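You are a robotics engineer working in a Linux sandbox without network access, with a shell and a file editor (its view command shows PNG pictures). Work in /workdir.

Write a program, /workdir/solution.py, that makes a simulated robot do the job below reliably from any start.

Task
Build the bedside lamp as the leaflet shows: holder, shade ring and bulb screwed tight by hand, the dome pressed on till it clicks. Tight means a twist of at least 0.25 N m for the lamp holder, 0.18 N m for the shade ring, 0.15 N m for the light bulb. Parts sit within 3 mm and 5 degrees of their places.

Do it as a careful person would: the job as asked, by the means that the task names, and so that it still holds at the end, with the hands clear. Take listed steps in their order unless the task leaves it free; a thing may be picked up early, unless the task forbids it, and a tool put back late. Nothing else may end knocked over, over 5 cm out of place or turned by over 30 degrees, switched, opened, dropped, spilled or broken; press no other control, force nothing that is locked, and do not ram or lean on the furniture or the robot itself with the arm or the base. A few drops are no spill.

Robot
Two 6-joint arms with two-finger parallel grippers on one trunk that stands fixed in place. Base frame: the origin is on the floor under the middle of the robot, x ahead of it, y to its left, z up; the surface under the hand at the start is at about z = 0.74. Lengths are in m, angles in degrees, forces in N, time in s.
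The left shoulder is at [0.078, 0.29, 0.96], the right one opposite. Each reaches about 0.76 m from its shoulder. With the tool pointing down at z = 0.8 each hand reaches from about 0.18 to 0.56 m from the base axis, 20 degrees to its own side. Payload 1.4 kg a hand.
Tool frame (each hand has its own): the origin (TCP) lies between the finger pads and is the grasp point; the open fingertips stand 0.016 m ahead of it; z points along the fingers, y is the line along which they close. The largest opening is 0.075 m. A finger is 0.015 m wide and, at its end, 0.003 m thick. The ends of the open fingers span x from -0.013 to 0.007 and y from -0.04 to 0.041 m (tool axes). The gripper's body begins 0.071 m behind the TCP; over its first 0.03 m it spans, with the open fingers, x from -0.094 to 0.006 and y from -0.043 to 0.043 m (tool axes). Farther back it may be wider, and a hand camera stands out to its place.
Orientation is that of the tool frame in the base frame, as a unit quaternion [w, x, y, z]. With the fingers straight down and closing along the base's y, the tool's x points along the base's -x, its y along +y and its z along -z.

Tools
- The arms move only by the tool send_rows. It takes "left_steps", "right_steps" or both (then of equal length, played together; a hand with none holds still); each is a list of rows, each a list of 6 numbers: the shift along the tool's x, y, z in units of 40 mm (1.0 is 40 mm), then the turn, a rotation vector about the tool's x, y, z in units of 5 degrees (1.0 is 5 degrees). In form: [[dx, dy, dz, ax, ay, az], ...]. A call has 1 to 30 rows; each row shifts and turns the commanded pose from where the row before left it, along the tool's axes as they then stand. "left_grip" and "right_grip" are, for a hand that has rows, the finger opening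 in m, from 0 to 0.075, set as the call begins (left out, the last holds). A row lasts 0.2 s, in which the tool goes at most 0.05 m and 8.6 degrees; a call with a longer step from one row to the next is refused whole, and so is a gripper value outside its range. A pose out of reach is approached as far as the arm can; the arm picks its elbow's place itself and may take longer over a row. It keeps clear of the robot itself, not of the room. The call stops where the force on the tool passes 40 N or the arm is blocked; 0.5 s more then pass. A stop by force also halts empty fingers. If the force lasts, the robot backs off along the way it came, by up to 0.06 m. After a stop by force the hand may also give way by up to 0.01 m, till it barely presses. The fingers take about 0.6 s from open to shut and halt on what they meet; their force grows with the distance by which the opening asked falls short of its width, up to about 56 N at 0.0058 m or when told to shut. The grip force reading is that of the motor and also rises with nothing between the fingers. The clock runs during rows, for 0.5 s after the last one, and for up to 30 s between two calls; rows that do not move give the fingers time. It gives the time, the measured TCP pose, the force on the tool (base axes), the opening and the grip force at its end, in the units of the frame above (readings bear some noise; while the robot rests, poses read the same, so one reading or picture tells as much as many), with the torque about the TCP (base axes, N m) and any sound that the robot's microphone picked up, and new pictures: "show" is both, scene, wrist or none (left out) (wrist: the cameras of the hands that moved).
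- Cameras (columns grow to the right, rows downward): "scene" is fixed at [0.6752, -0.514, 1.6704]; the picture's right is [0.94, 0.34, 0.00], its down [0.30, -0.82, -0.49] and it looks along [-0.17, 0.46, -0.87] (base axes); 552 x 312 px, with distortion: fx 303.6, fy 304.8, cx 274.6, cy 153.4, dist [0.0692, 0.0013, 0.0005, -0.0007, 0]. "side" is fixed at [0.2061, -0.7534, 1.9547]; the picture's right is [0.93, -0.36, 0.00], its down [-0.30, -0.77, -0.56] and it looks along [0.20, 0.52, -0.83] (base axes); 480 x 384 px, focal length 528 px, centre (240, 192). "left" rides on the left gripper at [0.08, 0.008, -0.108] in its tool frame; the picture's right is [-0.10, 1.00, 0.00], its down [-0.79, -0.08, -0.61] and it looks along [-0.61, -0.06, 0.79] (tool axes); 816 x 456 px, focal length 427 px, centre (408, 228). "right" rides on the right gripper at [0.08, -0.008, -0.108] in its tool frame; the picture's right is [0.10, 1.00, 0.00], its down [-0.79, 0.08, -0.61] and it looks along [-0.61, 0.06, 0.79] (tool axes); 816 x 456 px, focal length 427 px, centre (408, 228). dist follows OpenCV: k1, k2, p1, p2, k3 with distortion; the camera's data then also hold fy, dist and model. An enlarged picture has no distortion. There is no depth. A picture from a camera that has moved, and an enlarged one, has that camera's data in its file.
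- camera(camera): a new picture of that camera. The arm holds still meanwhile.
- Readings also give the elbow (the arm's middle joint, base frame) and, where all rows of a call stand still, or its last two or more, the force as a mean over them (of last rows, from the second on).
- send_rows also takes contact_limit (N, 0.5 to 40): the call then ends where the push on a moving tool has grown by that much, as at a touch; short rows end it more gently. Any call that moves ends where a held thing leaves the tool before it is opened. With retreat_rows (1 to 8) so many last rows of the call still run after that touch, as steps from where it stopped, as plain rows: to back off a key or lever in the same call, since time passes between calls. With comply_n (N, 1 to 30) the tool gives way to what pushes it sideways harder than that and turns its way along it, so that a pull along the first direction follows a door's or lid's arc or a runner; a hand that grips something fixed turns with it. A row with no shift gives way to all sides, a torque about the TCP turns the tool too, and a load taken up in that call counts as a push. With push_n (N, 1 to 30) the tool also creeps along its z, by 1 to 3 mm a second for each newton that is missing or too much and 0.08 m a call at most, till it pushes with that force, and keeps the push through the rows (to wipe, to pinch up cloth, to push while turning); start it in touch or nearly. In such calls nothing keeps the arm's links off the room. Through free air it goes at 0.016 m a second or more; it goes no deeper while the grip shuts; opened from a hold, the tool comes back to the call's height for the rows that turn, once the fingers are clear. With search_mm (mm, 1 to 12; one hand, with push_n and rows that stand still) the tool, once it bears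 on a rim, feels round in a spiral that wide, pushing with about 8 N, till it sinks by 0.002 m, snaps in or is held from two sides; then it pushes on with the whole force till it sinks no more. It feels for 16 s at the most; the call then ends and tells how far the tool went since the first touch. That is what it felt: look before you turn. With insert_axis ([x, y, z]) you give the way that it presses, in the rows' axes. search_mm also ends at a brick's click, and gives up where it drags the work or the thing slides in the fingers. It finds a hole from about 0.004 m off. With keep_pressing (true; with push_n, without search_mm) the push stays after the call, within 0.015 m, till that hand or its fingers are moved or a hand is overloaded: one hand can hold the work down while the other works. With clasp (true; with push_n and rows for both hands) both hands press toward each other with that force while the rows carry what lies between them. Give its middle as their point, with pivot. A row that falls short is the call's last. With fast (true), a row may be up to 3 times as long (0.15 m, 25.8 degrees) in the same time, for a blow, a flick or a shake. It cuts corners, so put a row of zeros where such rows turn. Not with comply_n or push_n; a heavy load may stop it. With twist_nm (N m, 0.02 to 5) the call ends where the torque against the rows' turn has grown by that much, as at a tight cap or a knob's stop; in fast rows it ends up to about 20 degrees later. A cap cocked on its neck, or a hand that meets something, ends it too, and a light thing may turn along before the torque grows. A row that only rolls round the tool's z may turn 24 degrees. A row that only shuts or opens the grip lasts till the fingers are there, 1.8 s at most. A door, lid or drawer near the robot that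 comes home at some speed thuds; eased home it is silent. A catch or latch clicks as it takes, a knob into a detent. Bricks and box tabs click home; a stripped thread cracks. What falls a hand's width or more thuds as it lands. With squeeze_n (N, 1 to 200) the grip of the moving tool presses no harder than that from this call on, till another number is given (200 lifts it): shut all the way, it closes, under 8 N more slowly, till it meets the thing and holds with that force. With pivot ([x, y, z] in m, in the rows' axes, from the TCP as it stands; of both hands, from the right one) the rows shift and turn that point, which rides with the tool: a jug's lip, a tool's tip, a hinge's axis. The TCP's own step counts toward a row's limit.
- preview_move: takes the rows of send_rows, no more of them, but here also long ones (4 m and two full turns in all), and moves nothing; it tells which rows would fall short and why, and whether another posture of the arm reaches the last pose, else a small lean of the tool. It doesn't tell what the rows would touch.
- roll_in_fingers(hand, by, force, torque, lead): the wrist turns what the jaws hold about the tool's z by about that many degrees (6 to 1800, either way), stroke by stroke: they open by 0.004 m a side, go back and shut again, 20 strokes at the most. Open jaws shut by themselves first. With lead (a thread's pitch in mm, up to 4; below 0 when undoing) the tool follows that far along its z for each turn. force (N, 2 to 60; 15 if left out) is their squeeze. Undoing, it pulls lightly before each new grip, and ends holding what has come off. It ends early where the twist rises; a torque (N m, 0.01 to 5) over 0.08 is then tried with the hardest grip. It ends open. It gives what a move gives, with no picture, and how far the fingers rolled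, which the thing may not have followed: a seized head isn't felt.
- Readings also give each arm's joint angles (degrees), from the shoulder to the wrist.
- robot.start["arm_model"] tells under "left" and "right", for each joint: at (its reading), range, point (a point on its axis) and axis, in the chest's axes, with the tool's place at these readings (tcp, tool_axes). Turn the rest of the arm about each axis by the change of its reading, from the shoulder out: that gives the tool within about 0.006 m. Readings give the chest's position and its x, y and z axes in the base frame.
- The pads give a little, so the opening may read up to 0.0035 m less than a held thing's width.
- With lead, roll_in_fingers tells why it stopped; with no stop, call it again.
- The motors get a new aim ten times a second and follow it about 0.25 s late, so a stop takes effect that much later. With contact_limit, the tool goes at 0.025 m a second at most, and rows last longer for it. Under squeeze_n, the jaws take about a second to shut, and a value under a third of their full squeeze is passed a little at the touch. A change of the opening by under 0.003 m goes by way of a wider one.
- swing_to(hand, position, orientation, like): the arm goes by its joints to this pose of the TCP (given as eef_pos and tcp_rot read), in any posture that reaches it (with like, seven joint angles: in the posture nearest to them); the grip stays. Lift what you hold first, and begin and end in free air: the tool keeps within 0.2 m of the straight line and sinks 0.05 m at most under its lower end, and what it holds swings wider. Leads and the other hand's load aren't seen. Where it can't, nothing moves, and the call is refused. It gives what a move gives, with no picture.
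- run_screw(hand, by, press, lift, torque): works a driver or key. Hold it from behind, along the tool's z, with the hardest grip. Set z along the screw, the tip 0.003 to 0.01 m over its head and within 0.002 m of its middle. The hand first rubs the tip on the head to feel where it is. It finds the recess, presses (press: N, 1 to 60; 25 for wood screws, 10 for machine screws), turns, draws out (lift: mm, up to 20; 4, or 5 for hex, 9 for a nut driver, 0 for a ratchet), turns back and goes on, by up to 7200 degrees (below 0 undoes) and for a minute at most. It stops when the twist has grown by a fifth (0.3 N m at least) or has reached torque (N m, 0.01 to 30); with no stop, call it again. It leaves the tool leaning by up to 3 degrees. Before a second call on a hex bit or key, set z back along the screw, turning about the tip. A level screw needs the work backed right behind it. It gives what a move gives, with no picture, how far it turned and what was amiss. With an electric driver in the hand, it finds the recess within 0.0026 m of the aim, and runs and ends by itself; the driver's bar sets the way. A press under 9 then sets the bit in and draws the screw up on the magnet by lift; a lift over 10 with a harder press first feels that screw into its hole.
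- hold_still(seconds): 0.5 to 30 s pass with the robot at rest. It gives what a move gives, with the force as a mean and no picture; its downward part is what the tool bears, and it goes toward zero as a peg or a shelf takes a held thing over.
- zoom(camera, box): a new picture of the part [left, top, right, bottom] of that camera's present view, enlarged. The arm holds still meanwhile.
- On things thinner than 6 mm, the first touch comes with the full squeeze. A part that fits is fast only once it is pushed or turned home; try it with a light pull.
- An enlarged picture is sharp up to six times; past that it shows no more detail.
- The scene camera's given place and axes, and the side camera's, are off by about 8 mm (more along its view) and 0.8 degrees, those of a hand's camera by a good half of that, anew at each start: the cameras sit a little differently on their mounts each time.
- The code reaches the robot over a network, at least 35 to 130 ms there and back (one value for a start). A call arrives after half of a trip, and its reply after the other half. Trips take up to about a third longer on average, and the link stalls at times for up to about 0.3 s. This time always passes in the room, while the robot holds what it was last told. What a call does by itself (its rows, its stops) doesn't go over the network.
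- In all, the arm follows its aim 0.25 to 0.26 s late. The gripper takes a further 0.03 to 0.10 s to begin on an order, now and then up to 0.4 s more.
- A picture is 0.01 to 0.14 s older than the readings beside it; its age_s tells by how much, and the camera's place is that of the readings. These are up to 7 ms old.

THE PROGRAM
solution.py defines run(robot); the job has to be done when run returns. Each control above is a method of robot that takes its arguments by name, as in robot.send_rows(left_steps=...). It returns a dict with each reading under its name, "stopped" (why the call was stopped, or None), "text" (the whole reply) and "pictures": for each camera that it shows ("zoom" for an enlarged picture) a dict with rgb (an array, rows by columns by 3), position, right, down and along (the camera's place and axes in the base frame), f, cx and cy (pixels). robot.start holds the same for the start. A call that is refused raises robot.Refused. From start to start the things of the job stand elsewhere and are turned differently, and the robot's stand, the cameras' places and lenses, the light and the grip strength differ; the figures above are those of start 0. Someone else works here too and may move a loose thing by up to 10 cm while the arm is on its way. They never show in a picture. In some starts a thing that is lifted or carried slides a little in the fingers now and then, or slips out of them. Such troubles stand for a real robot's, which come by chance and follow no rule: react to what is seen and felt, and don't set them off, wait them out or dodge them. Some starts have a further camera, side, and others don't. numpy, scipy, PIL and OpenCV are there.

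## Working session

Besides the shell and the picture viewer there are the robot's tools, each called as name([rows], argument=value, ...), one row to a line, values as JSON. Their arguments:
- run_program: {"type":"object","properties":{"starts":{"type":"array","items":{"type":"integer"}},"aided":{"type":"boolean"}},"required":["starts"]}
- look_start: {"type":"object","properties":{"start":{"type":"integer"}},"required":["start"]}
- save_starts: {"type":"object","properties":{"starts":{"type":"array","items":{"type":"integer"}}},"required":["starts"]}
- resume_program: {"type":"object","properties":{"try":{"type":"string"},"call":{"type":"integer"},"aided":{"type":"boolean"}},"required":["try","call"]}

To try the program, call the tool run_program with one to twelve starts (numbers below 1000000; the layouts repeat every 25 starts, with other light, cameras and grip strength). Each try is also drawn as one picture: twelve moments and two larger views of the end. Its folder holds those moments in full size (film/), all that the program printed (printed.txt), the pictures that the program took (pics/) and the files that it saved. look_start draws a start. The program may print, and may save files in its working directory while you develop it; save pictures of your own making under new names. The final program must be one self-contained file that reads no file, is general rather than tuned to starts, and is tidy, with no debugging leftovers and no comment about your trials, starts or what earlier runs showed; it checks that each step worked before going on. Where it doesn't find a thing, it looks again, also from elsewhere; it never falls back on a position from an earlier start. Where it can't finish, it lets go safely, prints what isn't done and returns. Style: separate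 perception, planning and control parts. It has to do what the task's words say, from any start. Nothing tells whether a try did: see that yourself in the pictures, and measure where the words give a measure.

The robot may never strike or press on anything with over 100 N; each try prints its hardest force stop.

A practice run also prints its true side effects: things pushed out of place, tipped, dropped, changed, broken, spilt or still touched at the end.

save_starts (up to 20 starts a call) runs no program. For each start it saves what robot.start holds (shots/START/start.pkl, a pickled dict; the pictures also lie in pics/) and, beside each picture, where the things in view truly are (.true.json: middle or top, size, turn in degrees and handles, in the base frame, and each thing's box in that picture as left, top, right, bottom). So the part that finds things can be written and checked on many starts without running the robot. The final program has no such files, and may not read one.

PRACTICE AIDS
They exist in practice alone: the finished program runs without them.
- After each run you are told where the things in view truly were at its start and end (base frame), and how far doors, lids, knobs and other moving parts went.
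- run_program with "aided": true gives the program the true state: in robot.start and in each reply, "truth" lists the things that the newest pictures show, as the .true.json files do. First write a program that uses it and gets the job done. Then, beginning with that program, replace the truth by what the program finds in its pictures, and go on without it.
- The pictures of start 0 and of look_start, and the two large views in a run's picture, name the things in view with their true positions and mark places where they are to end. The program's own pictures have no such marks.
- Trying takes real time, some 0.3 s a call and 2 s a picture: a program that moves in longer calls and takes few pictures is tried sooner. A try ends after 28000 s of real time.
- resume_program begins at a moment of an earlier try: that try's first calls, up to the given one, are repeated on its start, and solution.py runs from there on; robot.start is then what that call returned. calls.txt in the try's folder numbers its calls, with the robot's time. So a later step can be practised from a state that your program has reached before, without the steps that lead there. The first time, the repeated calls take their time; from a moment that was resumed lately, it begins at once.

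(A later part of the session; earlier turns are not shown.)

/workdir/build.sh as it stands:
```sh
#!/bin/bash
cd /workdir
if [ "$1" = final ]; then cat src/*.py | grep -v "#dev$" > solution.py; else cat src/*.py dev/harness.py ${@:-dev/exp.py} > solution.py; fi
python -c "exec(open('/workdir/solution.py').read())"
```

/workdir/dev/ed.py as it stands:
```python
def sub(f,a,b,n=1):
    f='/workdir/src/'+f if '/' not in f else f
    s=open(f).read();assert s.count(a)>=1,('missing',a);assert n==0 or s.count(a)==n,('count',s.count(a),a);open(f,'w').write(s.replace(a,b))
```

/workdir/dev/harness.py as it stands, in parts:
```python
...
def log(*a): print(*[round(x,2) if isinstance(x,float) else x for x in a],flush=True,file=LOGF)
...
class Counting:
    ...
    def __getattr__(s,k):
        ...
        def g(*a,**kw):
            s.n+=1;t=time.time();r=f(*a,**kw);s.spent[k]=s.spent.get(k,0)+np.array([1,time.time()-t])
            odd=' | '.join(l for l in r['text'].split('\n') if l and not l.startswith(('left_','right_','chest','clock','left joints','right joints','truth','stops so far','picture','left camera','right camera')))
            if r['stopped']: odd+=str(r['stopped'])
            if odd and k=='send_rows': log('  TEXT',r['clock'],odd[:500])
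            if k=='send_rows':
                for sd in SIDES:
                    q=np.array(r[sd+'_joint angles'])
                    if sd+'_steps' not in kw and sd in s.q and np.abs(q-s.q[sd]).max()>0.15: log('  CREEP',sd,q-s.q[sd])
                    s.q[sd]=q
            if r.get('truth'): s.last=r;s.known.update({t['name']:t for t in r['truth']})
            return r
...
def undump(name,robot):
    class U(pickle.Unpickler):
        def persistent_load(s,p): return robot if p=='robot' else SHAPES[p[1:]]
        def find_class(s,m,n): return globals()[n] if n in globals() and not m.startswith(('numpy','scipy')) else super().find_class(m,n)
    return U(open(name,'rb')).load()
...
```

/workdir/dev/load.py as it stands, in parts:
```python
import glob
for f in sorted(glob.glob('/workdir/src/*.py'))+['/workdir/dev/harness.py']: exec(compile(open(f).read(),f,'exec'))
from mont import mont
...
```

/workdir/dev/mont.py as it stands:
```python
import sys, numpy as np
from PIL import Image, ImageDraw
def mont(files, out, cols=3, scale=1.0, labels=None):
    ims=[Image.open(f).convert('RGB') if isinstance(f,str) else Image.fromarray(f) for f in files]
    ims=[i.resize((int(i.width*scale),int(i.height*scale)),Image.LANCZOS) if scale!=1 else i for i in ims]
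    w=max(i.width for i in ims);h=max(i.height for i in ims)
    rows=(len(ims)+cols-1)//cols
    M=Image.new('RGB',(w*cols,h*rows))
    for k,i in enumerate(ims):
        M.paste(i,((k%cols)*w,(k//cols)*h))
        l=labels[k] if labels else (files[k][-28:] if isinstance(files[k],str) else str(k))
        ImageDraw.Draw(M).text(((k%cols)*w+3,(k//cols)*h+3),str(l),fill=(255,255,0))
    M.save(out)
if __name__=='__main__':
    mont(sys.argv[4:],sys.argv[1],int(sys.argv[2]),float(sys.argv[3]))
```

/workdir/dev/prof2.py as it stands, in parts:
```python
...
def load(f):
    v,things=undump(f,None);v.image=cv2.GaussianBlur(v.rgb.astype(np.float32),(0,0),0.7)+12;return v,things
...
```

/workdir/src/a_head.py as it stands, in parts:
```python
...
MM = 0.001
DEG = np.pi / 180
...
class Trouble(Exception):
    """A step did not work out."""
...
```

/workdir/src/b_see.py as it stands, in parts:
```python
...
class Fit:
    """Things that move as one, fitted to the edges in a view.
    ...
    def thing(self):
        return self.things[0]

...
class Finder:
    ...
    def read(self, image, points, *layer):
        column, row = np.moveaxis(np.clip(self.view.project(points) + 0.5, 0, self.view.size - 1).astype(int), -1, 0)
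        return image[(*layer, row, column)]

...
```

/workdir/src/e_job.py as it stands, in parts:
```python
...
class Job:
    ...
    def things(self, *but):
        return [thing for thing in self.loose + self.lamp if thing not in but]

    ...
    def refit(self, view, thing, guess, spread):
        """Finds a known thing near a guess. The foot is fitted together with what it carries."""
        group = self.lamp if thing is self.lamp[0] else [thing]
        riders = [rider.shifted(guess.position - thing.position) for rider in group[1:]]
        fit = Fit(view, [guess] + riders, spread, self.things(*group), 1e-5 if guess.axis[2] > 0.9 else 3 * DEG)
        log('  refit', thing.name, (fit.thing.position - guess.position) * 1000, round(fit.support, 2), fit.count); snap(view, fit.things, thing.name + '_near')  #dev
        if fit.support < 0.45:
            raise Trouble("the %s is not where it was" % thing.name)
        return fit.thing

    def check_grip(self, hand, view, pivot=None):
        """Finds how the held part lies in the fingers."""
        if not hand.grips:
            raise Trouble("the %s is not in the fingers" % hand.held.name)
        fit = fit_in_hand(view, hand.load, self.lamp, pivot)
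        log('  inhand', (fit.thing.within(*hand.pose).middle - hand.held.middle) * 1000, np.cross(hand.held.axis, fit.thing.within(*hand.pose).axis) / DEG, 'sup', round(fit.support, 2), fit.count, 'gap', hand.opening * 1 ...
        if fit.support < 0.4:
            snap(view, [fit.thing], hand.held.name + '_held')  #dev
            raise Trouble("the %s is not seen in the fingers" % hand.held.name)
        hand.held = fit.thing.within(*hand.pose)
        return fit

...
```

```bash
cd /workdir; python - <<'EOF'
exec(open('/workdir/dev/ed.py').read())
sub('/workdir/dev/harness.py',"if sd+'_steps' not in kw and sd in s.q and np.abs(q-s.q[sd]).max()>0.15:","if sd+'_steps' not in kw and sd in s.q and np.abs(q-s.q[sd]).max()>1.5:")
EOF
cat > dev/tw.py <<'EOF'
import sys,re,glob,numpy as np
for run in sys.argv[1:]:
    out=[];S=[]
    for l in open(run+'/log.txt'):
        if l.startswith('  stroke'):
            a=l.split('[')[0].split();S.append((float(a[1]),[float(x) for x in a[4:]]))
        if l.startswith('SEAT') and S:
            base=np.median(np.concatenate([s[1] for s in S[:-2]] or [[0]]))
            out.append('%s n%d %4.0f° base %2.0f last %s'%(l.split()[1][:4],len(S),sum(s[0] for s in S),base,' '.join('%.0f'%x for x in S[-1][1][-4:])));S=[]
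    print(run.split('start')[1],' | '.join(out))
EOF
python dev/tw.py runs/047_*; grep -v CREEP runs/047_start117/log.txt | awk '/^MATE holder/{p=1} /^SEAT holder/{p=0} p' | grep -E "^(MATE|REACH|TROUBLE|  stroke|  at|  gap|  refit|  height|  lamp)" | cut -c1-150
```

```text
100 hold n10 1488° base  0 last 32 21 39 35 | ring n8 1118° base -1 last 33 34 | bulb n9 1096° base -1 last 27 27
101 hold n10 1474° base  0 last 34 23 36 44 | ring n7 1107° base -2 last 3 29 39 | bulb n9 1099° base -1 last 17 20 26 27
102 hold n10 1474° base  0 last 31 33 38 41 | ring n7 1106° base -1 last 3 4 30 46 | bulb n9 1100° base -0 last 22 23 29 42
103 hold n10 1471° base -1 last 22 27 35 36 | ring n8 1119° base -2 last 20 39 43 | bulb n9 1112° base -1 last 26 24 34 45
104 hold n10 1492° base  0 last 30 25 37 41 | ring n9 1132° base  0 last 30 43 | bulb n9 1104° base -1 last 18 21 25 27
105 hold n10 1480° base  0 last 31 32 36 37 | ring n7 1112° base -0 last 5 2 32 41 | bulb n9 1099° base  0 last 19 21 25 25
106 hold n10 1475° base  0 last 27 33 37 43 | ring n8 1132° base -1 last 26 28 43 35 | bulb n9 1109° base -1 last 25 23 34 44
107 hold n10 1476° base -1 last 29 34 38 35 | ring n8 1109° base  0 last 35 43 | bulb n9 1106° base -1 last 24 24 26 42
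108 hold n10 1469° base -1 last 27 29 38 39 | ring n8 1115° base -1 last 42 47 | bulb n9 1114° base -1 last 24 23 40 38
109 hold n10 1484° base -1 last 26 32 39 41 | ring n7 1111° base -2 last 42 48 | bulb n8 1108° base -2 last 25 22 34 33
112 hold n10 1485° base -1 last 40 32 36 37 | ring n7 1122° base -2 last 2 -1 45 48 | bulb n9 1110° base -1 last 25 21 39 44
117 hold n10 1501° base  0 last 26 31 37 39 | ring n9 1156° base  0 last 29 42 | bulb n9 1094° base -0 last 22 25 26
MATE holder [ 42.6  36.4  68.4  62.9 118.   77.2]
  stroke 156 z 134.4 0 0 2 -1 -2 0 0 2 -1 3 [-2.8 -3.8  0.6] t 786.9 
REACH holder left cost 0.0 q [ 44.2  38.6  54.9  77.1 119.2  85.1] t 803.9
  refit holder [-0.   0.1  2. ] 0.76 319
  refit holder [-0.5  0.   0.1] 0.63 317
  at [ 0.4 -0.5  0.4] t 812.1 F [2.4, -1.9, 0.4] M [-0.07, -0.03, -0.02] gap 0.0591 
  stroke 168 z 135.8 -2 -2 -3 1 2 0 -1 6 1 -2 -2 [-1.4 -3.6 -0.6] t 831.1 
  refit holder [ 0.7  0.6 -0.2] 0.74 321
  at [-0.1 -1.  -0.6] t 848.6 F [-1.9, 2.5, -0.8] M [-0.05, 0.0, -0.03] gap 0.0594 
  stroke 168 z 134.9 -2 1 0 0 1 -1 -2 3 -1 0 -1 [-2.7 -4.2 -1.1] t 867.8 
  refit holder [ 0.2  0.  -0.3] 0.74 320
  at [-1.   0.1  0.9] t 879.5 F [-4.1, 4.4, -2.0] M [-0.04, 0.03, -0.02] gap 0.0594 
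  stroke 168 z 133.9 -3 -2 -3 0 2 2 -1 2 -2 3 2 [-4.5 -5.4 -0.6] t 897.5 
  refit holder [-0.5 -0.9 -0.2] 0.77 320
  at [-0.2  0.2  0.9] t 909.8 F [-4.1, 4.6, -1.0] M [0.01, -0.06, -0.03] gap 0.0591 
  stroke 168 z 133.0 -4 -1 -1 2 0 -2 3 -1 3 -1 -3 1 3 0 -1 1 -1 [-3.4 -4.6 -0.8] t 934.4 
  refit holder [-0.4  0.2  0.6] 0.76 321
  at [ 0.  -0.3  1.5] t 951.9 F [-1.7, 0.9, -0.5] M [0.06, 0.0, -0.04] gap 0.0592 
  stroke 168 z 132.9 1 -2 0 1 -1 4 1 2 0 0 -4 0 -3 2 -2 2 0 0 [-3.6 -4.6 -0.5] t 978.0 
  refit holder [ 0.   0.1 -0. ] 0.79 324
  at [-0.5  0.4  0.9] t 991.9 F [-2.9, 2.8, -0.1] M [-0.02, 0.02, -0.02] gap 0.0592 
  stroke 168 z 132.1 -2 0 -4 2 -3 2 4 0 -5 0 2 2 -1 -2 -2 1 -3 4 -3 [-3.  -5.1 -1.1] t 1018.9 
  refit holder [-0.1  0.  -0.2] 0.76 324
  at [ 0.1 -0.4 -0.4] t 1029.5 F [-4.5, 4.1, -1.8] M [-0.03, 0.02, -0.02] gap 0.0593 
  stroke 168 z 131.2 0 4 0 1 0 1 1 1 0 -3 5 3 0 2 0 1 2 -1 0 [-3.6 -5.5  0.6] t 1056.4 
  refit holder [-0.1 -0.2  0.3] 0.77 325
  at [0.2 0.2 0.1] t 1070.2 F [-3.4, 2.2, 0.5] M [-0.04, 0.03, 0.03] gap 0.0592 
  gap t 1073.7 F [-2.7, 1.5, -0.4] M [-0.14, -0.14, 0.04] gap 0.0405 
TROUBLE holder the fingers missed the holder t 1076.5 773.9 ['build:2229', 'perform:2197', 'screw:2143', 'take:1856']
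  lamp [-3.4 -1.5 -0.3] 0.83 178
  lamp [ 0.5  1.5 -0.2] 0.77 281
  lamp [-1.4  0.1 -0.6] 0.62 506
  lamp [-1.3  1.4  0.2] 0.57 382
  lamp [ 1.9 -1.1 -0.4] 0.62 487
  lamp [ 0.2 -0.4 -0.2] 0.7 555
  lamp [-0.8  1.  -1. ] 0.88 303
  lamp [-0.6 -1.  -0.5] 0.67 623
  lamp [ 1.1  0.8 -0.9] 0.73 547
  lamp [-0.7 -0.6 -0.5] 0.87 119
  lamp [ 0.8  0.4 -0.6] 0.9 105
  height holder None 0.84 174
  height holder (array([0.7, 0.5, 0.7]), np.float64(0.91), 34) 0.83 240
  height holder (array([0.9, 0.4, 1. ]), np.float64(0.75), 146) 0.77 372
  height holder (array([ 2.3, -1.6, -0.2]), np.float64(0.71), 188) 0.77 200
  height holder (array([0.7, 0.4, 1.4]), np.float64(0.75), 102) 0.76 395
  height holder (array([ 0.7, -0. ,  0.9]), np.float64(0.7), 179) 0.82 385
  height holder None 0.89 301
  height holder (array([ 1. , -0.2,  1.4]), np.float64(0.74), 197) 0.85 437
  height holder (array([0.6, 0. , 1.3]), np.float64(0.82), 154) 0.88 409
  height holder None 0.87 120
  height holder None 0.89 105
  height holder (array([ 3.6, -2.9,  0. ]), np.float64(0.79), 312) 0.65 299
  height holder (array([-0.2,  2.9,  0.4]), np.float64(0.78), 292) 0.69 285
REACH holder left cost 0.0 q [ 45.2  34.7  60.4  74.5 119.9  93.2] t 1197.0
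  refit holder [ 3.1  1.3 -2. ] 0.73 294
  refit holder [0.1 0.1 0.7] 0.72 312
  at [-0.5 -0.8 -0.2] t 1203.2 F [1.7, -1.8, -1.3] M [-0.06, 0.04, -0.05] gap 0.059 
  stroke 141 z 131.0 -3 -1 0 -2 0 1 0 -3 -1 1 0 6 5 3 7 14 11 [-2.  -4.9 -1.8] t 1225.5 
  refit holder [ 0.7 -1.7 -1.1] 0.82 299
  at [-0.1 -0.2  0.7] t 1238.9 F [-2.8, 2.3, 0.1] M [-0.01, -0.02, 0.05] gap 0.0592 
  stroke 28 z 129.8 16 18 21 26 31 37 39 [-0.6 -4.  -1.1] t 1250.3 
  lamp [ 2.5 -1.1 -1.8] 0.75 365
  height holder (array([ 1.7, -0.5, -1.5]), np.float64(0.79), 303) 0.47 73
```

```bash
cd /workdir; grep -v CREEP runs/047_start104/log.txt | awk '/^MATE ring/{p=1} /^SEAT ring/{p=0} p' | grep -E "^(MATE|REACH|TROUBLE|  stroke|  at|  gap|  refit)" | cut -c1-150; cat > dev/sup.py <<'EOF'
import sys,re,numpy as np,collections
D=collections.defaultdict(list)
for run in sys.argv[1:]:
    part=None
    for l in open(run+'/log.txt'):
        a=l.split()
        if l.startswith('REACH'): part=a[1]
        if l.startswith('  refit'): D['refit '+a[1]].append((float(a[-2]),run[-3:]))
        if l.startswith('  inhand'): D['inhand '+part].append((float(a[a.index('sup')+1]),run[-3:]))
        if l.startswith('    view'):
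            i=a.index('sup');D[a[1]+' part '+part].append((float(a[i+1]),run[-3:]));D[a[1]+' lamp '+part].append((float(a[i+3]),run[-3:]))
for k in sorted(D):
    v=sorted(D[k])
    if v[0][0]<0.56: print(k,len(v),'med',v[len(v)//2][0],'low',*['%.2f/%s'%x for x in v[:5]])
EOF
python dev/sup.py runs/047_*; ls runs/047_start104/*ring_near.jpg
```

```text
MATE ring [ 41.8  42.3  58.4  49.9  71.8 -35.5]
  stroke 78 z 157.7 -1 0 0 -1 -3 [-0.4 -0.3  0.7] t 1069.7 
REACH ring left cost 0.0 q [ 38.4  35.   62.9  77.9 120.8  87.3] t 1092.4
  refit ring [-0.6 -1.2  0.1] 0.93 173
  refit ring [-0.4  0.1  0.2] 0.88 173
  at [ 0.7 -0.   0.3] t 1097.7 F [3.6, -4.0, 1.1] M [0.06, 0.03, 0.04] gap 0.0745 
  stroke 168 z 157.0 1 0 0 2 -2 0 -2 -3 -3 -6 -2 [-1.3 -1.3 -0. ] t 1114.2 
  refit ring [-0.4  0.5  0. ] 0.81 145
  at [ 0.7 -0.7  0.9] t 1124.4 F [-4.7, 4.7, -0.9] M [-0.05, 0.01, -0.02] gap 0.0715 
  stroke 168 z 156.1 -6 -1 -1 0 -6 -2 -1 -3 0 -4 -4 [-1.  -2.6 -0.7] t 1140.6 
  refit ring [ 0.2  0.3 -0.4] 0.79 120
  at [ 0.5 -0.4  0.9] t 1152.7 F [-1.6, 0.9, 0.1] M [-0.06, 0.01, 0.03] gap 0.0719 
  stroke 168 z 154.8 -3 1 3 -2 1 1 0 -2 -5 -5 0 [-1.  -3.3 -1.1] t 1169.4 
  refit ring [-0.1 -0.3 -0.5] 0.82 110
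  at [ 0.6 -0.1  0.7] t 1181.8 F [-4.1, 3.9, -0.9] M [-0.02, 0.04, -0.01] gap 0.072 
  stroke 168 z 153.4 -4 0 2 -3 2 -2 0 -2 3 -1 -5 [-0.9 -2.2 -0.6] t 1198.2 
  refit ring [-0.2  0.2 -0.4] 0.86 100
  at [-1.1 -0.2 -0.8] t 1212.2 F [-2.0, 3.5, -0.6] M [-0.03, 0.02, 0.01] gap 0.0723 
  stroke 167 z 152.1 -3 -2 -2 0 3 0 -3 -5 -1 1 0 -1 -1 3 [-0.8 -2.8 -0.5] t 1230.9 
  refit ring [ 0.1  0.1 -0.3] 0.83 99
  at [-0.5  1.  -0.1] t 1239.0 F [-3.9, 3.5, -1.2] M [-0.06, -0.04, -0.01] gap 0.0715 
  stroke 168 z 150.9 1 1 0 -1 3 3 0 7 3 2 5 0 2 3 2 5 1 2 2 2 [-1.  -2.8  0.3] t 1263.4 
  refit ring [ 0.3  0.6 -0.3] 0.86 93
  at [-0.9 -0.4  1.3] t 1278.0 F [-3.0, 3.0, -0.2] M [-0.03, 0.01, -0.01] gap 0.0721 
  stroke 29 z 150.5 3 4 27 27 [-6.3 -4.6 -0.3] t 1285.2 
  refit ring [-0.5 -0.8 -0. ] 0.41 102
TROUBLE ring the ring is not where it was t 1289.5 1085.6 ['build:2229', 'perform:2197', 'screw:2142', 'close_in:1840', 'refit:1764']
REACH ring left cost 0.0 q [ 40.   37.2  60.4  82.4 120.5  96.1] t 1412.9
  refit ring [0.1 1.6 0.1] 0.69 121
  refit ring [ 0.5  0.5 -0.3] 0.7 84
  at [1.1 0.4 0.9] t 1421.9 F [-2.3, 0.6, 6.5] M [-0.05, -0.1, 0.07] gap 0.0719 
  stroke 18 z 150.5 30 43 [-2.1 -2.3 -0.2] t 1427.6 
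obs lamp bead 49 med 0.75 low 0.45/107 0.63/100 0.63/106 0.64/106 0.64/108
obs lamp collar 100 med 0.83 low 0.38/101 0.54/101 0.65/103 0.67/106 0.67/107
obs lamp ring 60 med 0.79 low 0.21/117 0.24/117 0.70/108 0.72/102 0.72/102
obs lamp shade 48 med 0.66 low 0.49/102 0.52/104 0.54/104 0.56/107 0.57/107
obs part bead 49 med 0.72 low 0.43/107 0.49/103 0.52/101 0.52/107 0.52/107
obs part collar 100 med 0.82 low 0.37/117 0.38/101 0.40/101 0.44/101 0.46/101
obs part ring 60 med 0.83 low 0.31/117 0.33/117 0.71/117 0.71/117 0.71/117
own lamp cover 49 med 0.0 low 0.00/100 0.00/100 0.00/100 0.00/101 0.00/101
own lamp dome 49 med 0.0 low 0.00/100 0.00/100 0.00/100 0.00/100 0.00/101
own lamp shade 39 med 0.67 low 0.00/117 0.00/117 0.44/117 0.60/103 0.61/103
refit bead 27 med 0.72 low 0.11/112 0.57/102 0.64/100 0.66/104 0.67/112
refit cover 27 med 0.91 low 0.26/101 0.85/102 0.86/112 0.87/112 0.87/117
refit foot 41 med 0.81 low 0.05/100 0.68/102 0.69/100 0.72/103 0.72/112
refit ring 119 med 0.84 low 0.41/104 0.57/106 0.61/107 0.64/107 0.65/106
runs/047_start104/v103_ring_near.jpg
runs/047_start104/v104_ring_near.jpg
runs/047_start104/v111_ring_near.jpg
runs/047_start104/v112_ring_near.jpg
runs/047_start104/v113_ring_near.jpg
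runs/047_start104/v114_ring_near.jpg
runs/047_start104/v115_ring_near.jpg
runs/047_start104/v116_ring_near.jpg
runs/047_start104/v117_ring_near.jpg
runs/047_start104/v118_ring_near.jpg
runs/047_start104/v119_ring_near.jpg
runs/047_start104/v141_ring_near.jpg
runs/047_start104/v142_ring_near.jpg
```

```bash
cd /workdir; rm -f view/a.png; python dev/mont.py view/a.png 2 0.8 runs/047_start104/v118_ring_near.jpg runs/047_start104/v119_ring_near.jpg
```

```text
(no output)
```

View /workdir/view/a.png

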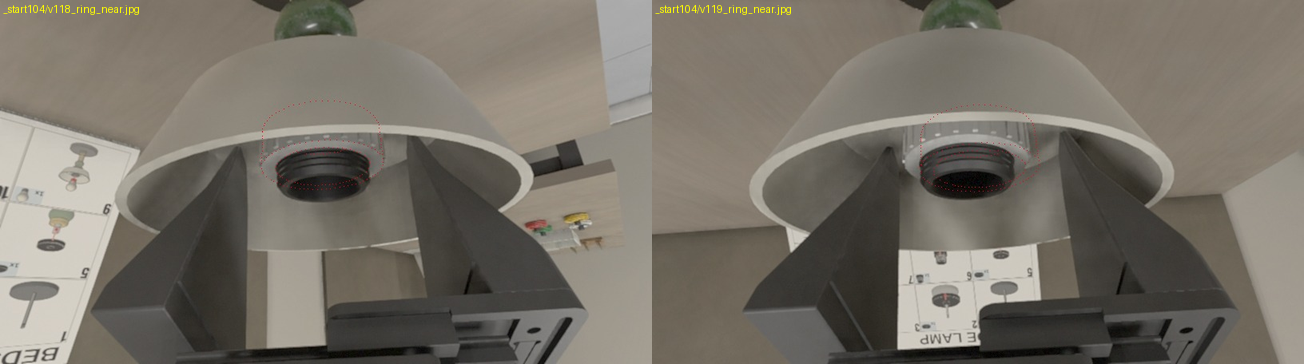

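```bash
cd /workdir; cat > /tmp/e5.py <<'EOF'
exec(open('/workdir/dev/ed.py').read())
s=open('/workdir/src/e_job.py').read()
a=s.index('        fit = Fit(view, [guess] + riders, spread');b=s.index('    def check_grip')
old=s[a:b];logline=[l for l in old.split('\n') if l.endswith('#dev')][0]
new='''        for scope, needed in ((1, 0.45), (2.5, 0.6)):
            fit = Fit(view, [guess] + riders, np.multiply(spread, scope), self.things(*group), 1e-5 if guess.axis[2] > 0.9 else 3 * DEG)
    '''+logline+'''
            if fit.support > needed:
                return fit.thing
        raise Trouble("the %s is not where it was" % thing.name)

'''
sub('e_job.py',old,new)
EOF
python /tmp/e5.py; OMP_NUM_THREADS=1 python - <<'EOF'
exec(open('/workdir/dev/prof2.py').read().split('def refine')[0])
import re
for run,name in (('047_start104','ring'),('047_start100','foot'),('047_start101','cover'),('047_start112','bead')):
    L=[l for l in open(f'/workdir/runs/{run}/log.txt') if l.startswith('  refit '+name)];k=int(np.argmin([float(l.split()[-2]) for l in L]))
    f=sorted(glob.glob(f'/workdir/runs/{run}/v*_{name}_near.pkl'))[k];v,things=load(f);job=undump(f'/workdir/runs/{run}/job1.pkl',None)
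    others=[t for t in job.things() if t.name!=name]
    for sp in ([2*MM]*3 if name=='ring' else [4*MM,4*MM,2*MM],):
        for scope in (1,2.5):
            fit=Fit(v,things,np.multiply(sp,scope),others);print(f[-22:],scope,(fit.thing.position-things[0].position)*1000,round(fit.support,2),fit.count)
EOF
./build.sh
```

```text
104/v119_ring_near.pkl 1 [ 2.7 -3.6 -0.1] 0.47 88
104/v119_ring_near.pkl 2.5 [ 0.8 -5.8 -0.4] 0.43 99
100/v015_foot_near.pkl 1 [-6.5 -8.5 -0.4] 0.05 102
100/v015_foot_near.pkl 2.5 [-3.  19.7 -7.7] 0.17 127
01/v017_cover_near.pkl 1 [-2.1 -3.  -0.4] 0.25 230
01/v017_cover_near.pkl 2.5 [-4.9 -6.9  1.3] 0.24 236
112/v047_bead_near.pkl 1 [4.1 3.3 2.7] 0.21 113
112/v047_bead_near.pkl 2.5 [13.9  5.5  4.9] 0.2 110
```

```bash
cd /workdir; cat > /tmp/e6.py <<'EOF'
exec(open('/workdir/dev/ed.py').read())
s=open('/workdir/src/e_job.py').read()
a=s.index('        for scope, needed in');b=s.index('    def check_grip')
old=s[a:b];logline=[l for l in old.split('\n') if l.endswith('#dev')][0][4:]
new='''        fit = Fit(view, [guess] + riders, spread, self.things(*group), 1e-5 if guess.axis[2] > 0.9 else 3 * DEG)
'''+logline+'''
        if fit.support < 0.45:
            raise Trouble("the %s is not where it was" % thing.name)
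        return fit.thing

'''
sub('e_job.py',old,new)
EOF
python /tmp/e6.py; ./build.sh; diff solution.py runs/047_start104/solution.py | cut -c1-150; cp -r src dev/src_old5
```

```text
2293c2293
<                     if sd+'_steps' not in kw and sd in s.q and np.abs(q-s.q[sd]).max()>1.5: log('  CREEP',sd,q-s.q[sd])
---
>                     if sd+'_steps' not in kw and sd in s.q and np.abs(q-s.q[sd]).max()>0.15: log('  CREEP',sd,q-s.q[sd])
```

run_program(starts=[110,111,113,114,115,116,118,119,120,121,122,124])

```text
start 110: the program ran to its end; ended at 1585 s after 979 calls; force stops 0; side effects: none; picture: runs/048_start110/film.png
truly, at the start (base frame, m): lamp foot middle [0.516, -0.117, 0.811], turned 1.0 degrees; foot cover middle [0.396, 0.144, 0.757], turned -40.0 degrees; brass collar middle [0.583, 0.259, 0.745], turned 142.0 degrees; wooden sleeve middle [0.522, 0.216, 0.76], turned -122.0 degrees; green bead middle [0.709, 0.12, 0.752], turned 93.0 degrees; brass collar middle [0.56, 0.084, 0.745], turned 64.0 degrees; dark spacer middle [0.662, 0.016, 0.745], turned 152.0 degrees; lamp shade middle [0.643, -0.288, 0.76], turned -78.0 degrees; lamp holder middle [0.384, -0.21, 0.762], turned -88.0 degrees; shade ring middle [0.474, -0.259, 0.748], turned -167.0 degrees; light bulb middle [0.373, -0.456, 0.778], turned 76.0 degrees; opal dome middle [0.525, -0.533, 0.778], turned -161.0 degrees; bulb stand middle [0.395, -0.32, 0.751], turned -90.0 degrees
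truly, at the end (base frame, m): lamp foot middle [0.427, -0.069, 0.811], turned -8.0 degrees; foot cover middle [0.427, -0.069, 0.759], turned -63.0 degrees; brass collar middle [0.427, -0.069, 0.856], turned 98.0 degrees; wooden sleeve middle [0.427, -0.07, 0.807], turned -158.0 degrees; green bead middle [0.428, -0.07, 0.839], turned 60.0 degrees; brass collar middle [0.427, -0.069, 0.781], turned 40.0 degrees; dark spacer middle [0.428, -0.069, 0.867], turned 129.0 degrees; lamp shade middle [0.427, -0.069, 0.908], turned -132.0 degrees; lamp holder middle [0.427, -0.069, 0.894], turned -10.0 degrees; shade ring middle [0.427, -0.069, 0.899], turned -86.0 degrees; light bulb middle [0.427, -0.069, 0.931], turned -169.0 degrees; opal dome middle [0.427, -0.069, 0.959], turned -104.0 degrees; bulb stand middle [0.395, -0.32, 0.751], turned -90.0 degrees
The lamp is built.

start 111: the program ran to its end; ended at 1971 s after 1199 calls; force stops 0; side effects: none; picture: runs/048_start111/film.png
truly, at the start (base frame, m): lamp foot middle [0.706, -0.009, 0.811], turned -26.0 degrees; foot cover middle [0.736, 0.223, 0.757], turned -135.0 degrees; brass collar middle [0.469, 0.301, 0.745], turned -169.0 degrees; wooden sleeve middle [0.583, 0.156, 0.76], turned -10.0 degrees; green bead middle [0.522, 0.025, 0.752], turned -106.0 degrees; brass collar middle [0.456, 0.393, 0.745], turned -176.0 degrees; dark spacer middle [0.452, 0.073, 0.745], turned -78.0 degrees; lamp shade middle [0.739, -0.242, 0.76], turned 33.0 degrees; lamp holder middle [0.51, -0.098, 0.762], turned -174.0 degrees; shade ring middle [0.548, -0.186, 0.748], turned -97.0 degrees; light bulb middle [0.421, -0.213, 0.783], turned -88.0 degrees; opal dome middle [0.509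, -0.352, 0.778], turned -161.0 degrees; bulb stand middle [0.421, -0.213, 0.751], turned -88.0 degrees
truly, at the end (base frame, m): lamp foot middle [0.466, -0.065, 0.811], turned -38.0 degrees; foot cover middle [0.466, -0.065, 0.759], turned 177.0 degrees; brass collar middle [0.467, -0.065, 0.781], turned 137.0 degrees; wooden sleeve middle [0.466, -0.066, 0.807], turned -38.0 degrees; green bead middle [0.466, -0.065, 0.839], turned -105.0 degrees; brass collar middle [0.466, -0.065, 0.856], turned -171.0 degrees; dark spacer middle [0.466, -0.066, 0.867], turned -95.0 degrees; lamp shade middle [0.466, -0.065, 0.908], turned 155.0 degrees; lamp holder middle [0.466, -0.065, 0.894], turned -112.0 degrees; shade ring middle [0.466, -0.065, 0.899], turned -68.0 degrees; light bulb middle [0.466, -0.065, 0.931], turned -16.0 degrees; opal dome middle [0.466, -0.065, 0.959], turned -123.0 degrees; bulb stand middle [0.421, -0.213, 0.751], turned -88.0 degrees
Step 2 (collar): the left arm was stopped on its way.
The lamp is built.

start 113: the program ran to its end; ended at 1770 s after 1091 calls; force stops 0; side effects: none; picture: runs/048_start113/film.png
truly, at the start (base frame, m): lamp foot middle [0.571, -0.048, 0.811], turned -96.0 degrees; foot cover middle [0.702, 0.263, 0.757], turned -32.0 degrees; brass collar middle [0.434, -0.012, 0.745], turned -7.0 degrees; wooden sleeve middle [0.501, 0.209, 0.76], turned 112.0 degrees; green bead middle [0.515, 0.083, 0.752], turned -169.0 degrees; brass collar middle [0.651, 0.115, 0.745], turned 65.0 degrees; dark spacer middle [0.528, 0.271, 0.745], turned -149.0 degrees; lamp shade middle [0.707, -0.245, 0.76], turned 20.0 degrees; lamp holder middle [0.437, -0.187, 0.762], turned -134.0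 degrees; shade ring middle [0.535, -0.213, 0.748], turned -104.0 degrees; light bulb middle [0.525, -0.325, 0.778], turned 175.0 degrees; opal dome middle [0.502, -0.439, 0.778], turned 4.0 degrees; bulb stand middle [0.445, -0.27, 0.751], turned -90.0 degrees
truly, at the end (base frame, m): lamp foot middle [0.474, -0.029, 0.811], turned -93.0 degrees; foot cover middle [0.473, -0.028, 0.759], turned -70.0 degrees; brass collar middle [0.474, -0.029, 0.781], turned 3.0 degrees; wooden sleeve middle [0.473, -0.029, 0.807], turned 84.0 degrees; green bead middle [0.474, -0.028, 0.839], turned 174.0 degrees; brass collar middle [0.473, -0.028, 0.856], turned 39.0 degrees; dark spacer middle [0.474, -0.028, 0.867], turned 173.0 degrees; lamp shade middle [0.473, -0.028, 0.908], turned 59.0 degrees; lamp holder middle [0.474, -0.029, 0.894], turned -70.0 degrees; shade ring middle [0.474, -0.029, 0.899], turned -37.0 degrees; light bulb middle [0.474, -0.029, 0.931], turned -101.0 degrees; opal dome middle [0.473, -0.028, 0.959], turned 54.0 degrees; bulb stand middle [0.445, -0.27, 0.751], turned -90.0 degrees
The lamp is built.

start 114: the program ran to its end; ended at 1630 s after 1019 calls; force stops 0; side effects: none; picture: runs/048_start114/film.png
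truly, at the start (base frame, m): lamp foot middle [0.457, -0.085, 0.811], turned -91.0 degrees; foot cover middle [0.304, -0.103, 0.757], turned 96.0 degrees; brass collar middle [0.29, 0.302, 0.745], turned 76.0 degrees; wooden sleeve middle [0.462, 0.179, 0.76], turned -82.0 degrees; green bead middle [0.583, -0.153, 0.752], turned 111.0 degrees; brass collar middle [0.511, 0.118, 0.745], turned 139.0 degrees; dark spacer middle [0.568, 0.221, 0.745], turned -59.0 degrees; lamp shade middle [0.565, -0.341, 0.76], turned -139.0 degrees; lamp holder middle [0.318, -0.218, 0.762], turned -82.0 degrees; shade ring middle [0.399, -0.233, 0.748], turned 180.0 degrees; light bulb middle [0.287, -0.3, 0.783], turned -115.0 degrees; opal dome middle [0.37, -0.527, 0.778], turned -6.0 degrees; bulb stand middle [0.287, -0.3, 0.751], turned -115.0 degrees
truly, at the end (base frame, m): lamp foot middle [0.403, 0.038, 0.811], turned -88.0 degrees; foot cover middle [0.403, 0.038, 0.759], turned 129.0 degrees; brass collar middle [0.403, 0.038, 0.856], turned 108.0 degrees; wooden sleeve middle [0.403, 0.038, 0.807], turned -103.0 degrees; green bead middle [0.403, 0.038, 0.839], turned 136.0 degrees; brass collar middle [0.403, 0.038, 0.781], turned 123.0 degrees; dark spacer middle [0.403, 0.038, 0.867], turned -90.0 degrees; lamp shade middle [0.404, 0.038, 0.908], turned -179.0 degrees; lamp holder middle [0.403, 0.038, 0.894], turned 1.0 degrees; shade ring middle [0.403, 0.038, 0.899], turned -87.0 degrees; light bulb middle [0.403, 0.038, 0.931], turned 56.0 degrees; opal dome middle [0.404, 0.038, 0.959], turned 77.0 degrees; bulb stand middle [0.289, -0.3, 0.751], turned -115.0 degrees
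The lamp is built.

start 115: the program ran to its end; ended at 1737 s after 1029 calls; force stops 0; side effects: none; picture: runs/048_start115/film.png
truly, at the start (base frame, m): lamp foot middle [0.533, 0.191, 0.811], turned -101.0 degrees; foot cover middle [0.247, 0.027, 0.757], turned 100.0 degrees; brass collar middle [0.425, -0.043, 0.745], turned 55.0 degrees; wooden sleeve middle [0.452, 0.293, 0.76], turned 145.0 degrees; green bead middle [0.32, 0.147, 0.752], turned -106.0 degrees; brass collar middle [0.533, 0.058, 0.745], turned -20.0 degrees; dark spacer middle [0.357, 0.025, 0.745], turned -4.0 degrees; lamp shade middle [0.431, -0.172, 0.76], turned 0.0 degrees; lamp holder middle [0.279, -0.12, 0.762], turned 84.0 degrees; shade ring middle [0.381, -0.328, 0.748], turned -116.0 degrees; light bulb middle [0.268, -0.202, 0.778], turned 117.0 degrees; opal dome middle [0.385, -0.491, 0.778], turned -71.0 degrees; bulb stand middle [0.245, -0.32, 0.751], turned -90.0 degrees
truly, at the end (base frame, m): lamp foot middle [0.422, 0.118, 0.811], turned -101.0 degrees; foot cover middle [0.422, 0.118, 0.759], turned 153.0 degrees; brass collar middle [0.422, 0.118, 0.781], turned 68.0 degrees; wooden sleeve middle [0.422, 0.118, 0.807], turned 115.0 degrees; brass collar middle [0.421, 0.118, 0.856], turned -61.0 degrees; dark spacer middle [0.422, 0.119, 0.867], turned 4.0 degrees; lamp shade middle [0.421, 0.118, 0.908], turned 41.0 degrees; lamp holder middle [0.422, 0.118, 0.894], turned -156.0 degrees; shade ring middle [0.422, 0.118, 0.899], turned -79.0 degrees; light bulb middle [0.422, 0.118, 0.931], turned -125.0 degrees; opal dome middle [0.421, 0.118, 0.959], turned 8.0 degrees; bulb stand middle [0.245, -0.32, 0.751], turned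 -90.0 degrees
Step 1 (cover): the cover is not where it was.
The lamp is built.

start 116: the program ran to its end; ended at 1748 s after 1062 calls; force stops 0; side effects: none; picture: runs/048_start116/film.png
truly, at the start (base frame, m): lamp foot middle [0.658, 0.07, 0.811], turned -113.0 degrees; foot cover middle [0.518, 0.342, 0.757], turned -95.0 degrees; brass collar middle [0.393, 0.165, 0.745], turned 12.0 degrees; wooden sleeve middle [0.365, 0.021, 0.76], turned -109.0 degrees; green bead middle [0.381, 0.236, 0.752], turned 71.0 degrees; brass collar middle [0.479, 0.013, 0.745], turned 145.0 degrees; dark spacer middle [0.614, 0.211, 0.745], turned -152.0 degrees; lamp shade middle [0.642, -0.176, 0.76], turned -123.0 degrees; lamp holder middle [0.5, -0.085, 0.762], turned -164.0 degrees; shade ring middle [0.478, -0.217, 0.748], turned -80.0 degrees; light bulb middle [0.352, -0.348, 0.778], turned 74.0 degrees; opal dome middle [0.552, -0.441, 0.778], turned 121.0 degrees; bulb stand middle [0.395, -0.22, 0.751], turned -90.0 degrees
truly, at the end (base frame, m): lamp foot middle [0.432, 0.089, 0.811], turned -114.0 degrees; foot cover middle [0.432, 0.089, 0.759], turned -132.0 degrees; brass collar middle [0.432, 0.089, 0.781], turned 38.0 degrees; wooden sleeve middle [0.433, 0.089, 0.807], turned -112.0 degrees; green bead middle [0.432, 0.089, 0.839], turned 50.0 degrees; brass collar middle [0.433, 0.089, 0.856], turned 79.0 degrees; dark spacer middle [0.432, 0.089, 0.867], turned -173.0 degrees; lamp shade middle [0.433, 0.09, 0.908], turned -111.0 degrees; lamp holder middle [0.432, 0.089, 0.894], turned -110.0 degrees; shade ring middle [0.432, 0.089, 0.899], turned -12.0 degrees; light bulb middle [0.432, 0.089, 0.931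], turned -177.0 degrees; opal dome middle [0.433, 0.09, 0.959], turned -177.0 degrees; bulb stand middle [0.395, -0.22, 0.751], turned -90.0 degrees
The lamp is built.

start 118: the program ran to its end; ended at 1656 s after 1007 calls; force stops 0; side effects: none; picture: runs/048_start118/film.png
truly, at the start (base frame, m): lamp foot middle [0.459, 0.172, 0.811], turned 165.0 degrees; foot cover middle [0.467, -0.055, 0.757], turned -159.0 degrees; brass collar middle [0.308, 0.157, 0.745], turned 153.0 degrees; wooden sleeve middle [0.585, 0.059, 0.76], turned -72.0 degrees; green bead middle [0.735, 0.109, 0.752], turned 76.0 degrees; brass collar middle [0.577, 0.214, 0.745], turned -57.0 degrees; dark spacer middle [0.628, 0.293, 0.745], turned 168.0 degrees; lamp shade middle [0.626, -0.358, 0.76], turned -25.0 degrees; lamp holder middle [0.384, -0.189, 0.762], turned 64.0 degrees; shade ring middle [0.534, -0.2, 0.748], turned -41.0 degrees; light bulb middle [0.382, -0.323, 0.783], turned -83.0 degrees; opal dome middle [0.435, -0.457, 0.778], turned 9.0 degrees; bulb stand middle [0.382, -0.323, 0.751], turned -83.0 degrees
truly, at the end (base frame, m): lamp foot middle [0.403, 0.096, 0.811], turned 165.0 degrees; foot cover middle [0.402, 0.096, 0.759], turned -142.0 degrees; brass collar middle [0.403, 0.096, 0.781], turned 142.0 degrees; wooden sleeve middle [0.402, 0.096, 0.807], turned -81.0 degrees; green bead middle [0.402, 0.096, 0.839], turned 58.0 degrees; brass collar middle [0.403, 0.096, 0.856], turned -80.0 degrees; dark spacer middle [0.403, 0.096, 0.867], turned 132.0 degrees; lamp shade middle [0.403, 0.096, 0.908], turned 68.0 degrees; lamp holder middle [0.403, 0.096, 0.894], turned 128.0 degrees; shade ring middle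 [0.403, 0.096, 0.899], turned 18.0 degrees; light bulb middle [0.403, 0.096, 0.931], turned 7.0 degrees; opal dome middle [0.403, 0.096, 0.959], turned 79.0 degrees; bulb stand middle [0.385, -0.324, 0.751], turned -82.0 degrees
The lamp is built.

start 119: the program ran to its end; ended at 1674 s after 1049 calls; force stops 0; side effects: none; picture: runs/048_start119/film.png
truly, at the start (base frame, m): lamp foot middle [0.576, -0.092, 0.811], turned -88.0 degrees; foot cover middle [0.346, 0.111, 0.757], turned -75.0 degrees; brass collar middle [0.407, -0.102, 0.745], turned 92.0 degrees; wooden sleeve middle [0.459, 0.134, 0.76], turned -161.0 degrees; green bead middle [0.538, 0.061, 0.752], turned 67.0 degrees; brass collar middle [0.623, 0.274, 0.745], turned -59.0 degrees; dark spacer middle [0.461, -0.01, 0.745], turned 4.0 degrees; lamp shade middle [0.661, -0.364, 0.76], turned 105.0 degrees; lamp holder middle [0.423, -0.194, 0.762], turned -75.0 degrees; shade ring middle [0.507, -0.256, 0.748], turned -123.0 degrees; light bulb middle [0.299, -0.372, 0.778], turned 17.0 degrees; opal dome middle [0.468, -0.438, 0.778], turned -92.0 degrees; bulb stand middle [0.345, -0.27, 0.751], turned -90.0 degrees
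truly, at the end (base frame, m): lamp foot middle [0.482, -0.113, 0.811], turned -99.0 degrees; foot cover middle [0.482, -0.113, 0.759], turned -109.0 degrees; brass collar middle [0.482, -0.113, 0.781], turned 101.0 degrees; wooden sleeve middle [0.483, -0.114, 0.807], turned 179.0 degrees; green bead middle [0.482, -0.114, 0.839], turned 52.0 degrees; brass collar middle [0.483, -0.114, 0.856], turned -98.0 degrees; dark spacer middle [0.483, -0.114, 0.867], turned -5.0 degrees; lamp shade middle [0.482, -0.113, 0.908], turned 45.0 degrees; lamp holder middle [0.482, -0.113, 0.894], turned -22.0 degrees; shade ring middle [0.482, -0.113, 0.899], turned -64.0 degrees; light bulb middle [0.482, -0.113, 0.931], turned 154.0 degrees; opal dome middle [0.482, -0.113, 0.959], turned -48.0 degrees; bulb stand middle [0.345, -0.27, 0.751], turned -90.0 degrees
The lamp is built.

start 120: the program ran to its end; ended at 1765 s after 1069 calls; force stops 0; side effects: none; picture: runs/048_start120/film.png
truly, at the start (base frame, m): lamp foot middle [0.321, -0.145, 0.811], turned 150.0 degrees; foot cover middle [0.317, 0.029, 0.757], turned 16.0 degrees; brass collar middle [0.53, 0.187, 0.745], turned -168.0 degrees; wooden sleeve middle [0.494, 0.109, 0.76], turned 138.0 degrees; green bead middle [0.541, -0.026, 0.752], turned 152.0 degrees; brass collar middle [0.521, 0.045, 0.745], turned 52.0 degrees; dark spacer middle [0.348, 0.186, 0.745], turned -177.0 degrees; lamp shade middle [0.588, -0.427, 0.76], turned -72.0 degrees; lamp holder middle [0.306, -0.273, 0.762], turned -77.0 degrees; shade ring middle [0.42, -0.397, 0.748], turned -96.0 degrees; light bulb middle [0.291, -0.355, 0.778], turned 6.0 degrees; opal dome middle [0.361, -0.597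, 0.778], turned 130.0 degrees; bulb stand middle [0.31, -0.392, 0.751], turned -107.0 degrees
truly, at the end (base frame, m): lamp foot middle [0.353, -0.129, 0.811], turned 146.0 degrees; foot cover middle [0.352, -0.129, 0.759], turned -19.0 degrees; wooden sleeve middle [0.353, -0.129, 0.807], turned 102.0 degrees; green bead middle [0.353, -0.128, 0.839], turned 124.0 degrees; brass collar middle [0.353, -0.128, 0.856], turned 19.0 degrees; dark spacer middle [0.353, -0.13, 0.867], turned -178.0 degrees; lamp shade middle [0.353, -0.13, 0.908], turned -69.0 degrees; lamp holder middle [0.353, -0.129, 0.894], turned -39.0 degrees; shade ring middle [0.353, -0.129, 0.899], turned -19.0 degrees; light bulb middle [0.353, -0.129, 0.931], turned 177.0 degrees; opal dome middle [0.353, -0.13, 0.959], turned -156.0 degrees; bulb stand middle [0.31, -0.392, 0.751], turned -107.0 degrees
Step 6 (spacer): the spacer is not where it was.
The lamp is built.

start 121: the program ran to its end; ended at 1853 s after 1156 calls; force stops 0; side effects: none; picture: runs/048_start121/film.png
truly, at the start (base frame, m): lamp foot middle [0.623, -0.113, 0.811], turned -179.0 degrees; foot cover middle [0.407, -0.05, 0.757], turned 166.0 degrees; brass collar middle [0.394, 0.08, 0.745], turned 49.0 degrees; wooden sleeve middle [0.509, 0.188, 0.76], turned 86.0 degrees; green bead middle [0.571, 0.014, 0.752], turned -18.0 degrees; brass collar middle [0.367, 0.138, 0.745], turned -59.0 degrees; dark spacer middle [0.555, 0.093, 0.745], turned 55.0 degrees; lamp shade middle [0.658, -0.444, 0.76], turned 171.0 degrees; lamp holder middle [0.43, -0.28, 0.762], turned -101.0 degrees; shade ring middle [0.43, -0.389, 0.748], turned -177.0 degrees; light bulb middle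 [0.328, -0.486, 0.778], turned -170.0 degrees; opal dome middle [0.455, -0.602, 0.778], turned -77.0 degrees; bulb stand middle [0.345, -0.37, 0.751], turned -90.0 degrees
truly, at the end (base frame, m): lamp foot middle [0.389, -0.108, 0.811], turned -144.0 degrees; foot cover middle [0.39, -0.108, 0.759], turned 157.0 degrees; brass collar middle [0.389, -0.107, 0.856], turned 28.0 degrees; wooden sleeve middle [0.389, -0.107, 0.807], turned 49.0 degrees; green bead middle [0.389, -0.107, 0.839], turned -41.0 degrees; brass collar middle [0.389, -0.107, 0.781], turned -83.0 degrees; dark spacer middle [0.39, -0.107, 0.867], turned 23.0 degrees; lamp shade middle [0.389, -0.108, 0.908], turned 179.0 degrees; lamp holder middle [0.389, -0.108, 0.894], turned -3.0 degrees; shade ring middle [0.389, -0.108, 0.899], turned -76.0 degrees; light bulb middle [0.389, -0.108, 0.931], turned -35.0 degrees; opal dome middle [0.389, -0.108, 0.959], turned -13.0 degrees; bulb stand middle [0.345, -0.37, 0.751], turned -90.0 degrees
Step 1 (cover): the cover sticks.
Step 3 (sleeve): the sleeve is not where it was.
The lamp is built.

start 122: the program ran to its end; ended at 1702 s after 1076 calls; force stops 0; side effects: none; picture: runs/048_start122/film.png
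truly, at the start (base frame, m): lamp foot middle [0.5, -0.08, 0.811], turned -104.0 degrees; foot cover middle [0.406, 0.123, 0.757], turned -67.0 degrees; brass collar middle [0.304, -0.08, 0.745], turned -144.0 degrees; wooden sleeve middle [0.579, 0.141, 0.76], turned 155.0 degrees; green bead middle [0.347, 0.276, 0.752], turned -95.0 degrees; brass collar middle [0.647, 0.003, 0.745], turned -132.0 degrees; dark spacer middle [0.645, -0.153, 0.745], turned 180.0 degrees; lamp shade middle [0.631, -0.294, 0.76], turned -34.0 degrees; lamp holder middle [0.42, -0.198, 0.762], turned 149.0 degrees; shade ring middle [0.325, -0.202, 0.748], turned -87.0 degrees; light bulb middle [0.413, -0.382, 0.778], turned -94.0 degrees; opal dome middle [0.462, -0.531, 0.778], turned -68.0 degrees; bulb stand middle [0.345, -0.32, 0.751], turned -90.0 degrees
truly, at the end (base frame, m): lamp foot middle [0.423, -0.059, 0.811], turned -111.0 degrees; foot cover middle [0.422, -0.059, 0.759], turned -85.0 degrees; brass collar middle [0.422, -0.059, 0.781], turned -133.0 degrees; wooden sleeve middle [0.423, -0.059, 0.807], turned 126.0 degrees; green bead middle [0.423, -0.058, 0.839], turned -101.0 degrees; brass collar middle [0.423, -0.059, 0.856], turned -152.0 degrees; dark spacer middle [0.423, -0.058, 0.867], turned -153.0 degrees; lamp shade middle [0.422, -0.059, 0.908], turned 32.0 degrees; lamp holder middle [0.423, -0.059, 0.894], turned -139.0 degrees; shade ring middle [0.423, -0.059, 0.899], turned -38.0 degrees; light bulb middle [0.423, -0.059, 0.931], turned 0.0 degrees; opal dome middle [0.422, -0.059, 0.959], turned -8.0 degrees; bulb stand middle [0.345, -0.32, 0.751], turned -90.0 degrees
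The lamp is built.

start 124: the program ran to its end; ended at 1686 s after 1013 calls; force stops 0; side effects: none; picture: runs/048_start124/film.png
truly, at the start (base frame, m): lamp foot middle [0.422, -0.104, 0.811], turned -120.0 degrees; foot cover middle [0.674, 0.262, 0.757], turned 55.0 degrees; brass collar middle [0.617, -0.044, 0.745], turned -141.0 degrees; wooden sleeve middle [0.593, -0.12, 0.76], turned 1.0 degrees; green bead middle [0.428, 0.098, 0.752], turned 151.0 degrees; brass collar middle [0.615, 0.069, 0.745], turned 34.0 degrees; dark spacer middle [0.505, 0.182, 0.745], turned 176.0 degrees; lamp shade middle [0.677, -0.348, 0.76], turned -94.0 degrees; lamp holder middle [0.404, -0.255, 0.762], turned -14.0 degrees; shade ring middle [0.52, -0.269, 0.748], turned -36.0 degrees; light bulb middle [0.441, -0.465, 0.759], turned 49.0 degrees; opal dome middle [0.523, -0.521, 0.778], turned -97.0 degrees; bulb stand middle [0.397, -0.399, 0.751], turned -87.0 degrees
truly, at the end (base frame, m): lamp foot middle [0.429, -0.069, 0.811], turned -123.0 degrees; foot cover middle [0.429, -0.07, 0.759], turned 11.0 degrees; brass collar middle [0.429, -0.069, 0.856], turned -163.0 degrees; wooden sleeve middle [0.429, -0.07, 0.807], turned 14.0 degrees; green bead middle [0.429, -0.069, 0.839], turned 131.0 degrees; brass collar middle [0.429, -0.069, 0.781], turned 10.0 degrees; dark spacer middle [0.429, -0.069, 0.867], turned 143.0 degrees; lamp shade middle [0.428, -0.068, 0.908], turned -80.0 degrees; lamp holder middle [0.429, -0.069, 0.894], turned 80.0 degrees; shade ring middle [0.429, -0.069, 0.899], turned 54.0 degrees; light bulb middle [0.429, -0.069, 0.931], turned -107.0 degrees; opal dome middle [0.428, -0.068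, 0.959], turned -37.0 degrees; bulb stand middle [0.397, -0.399, 0.751], turned -87.0 degrees
The lamp is built.
```

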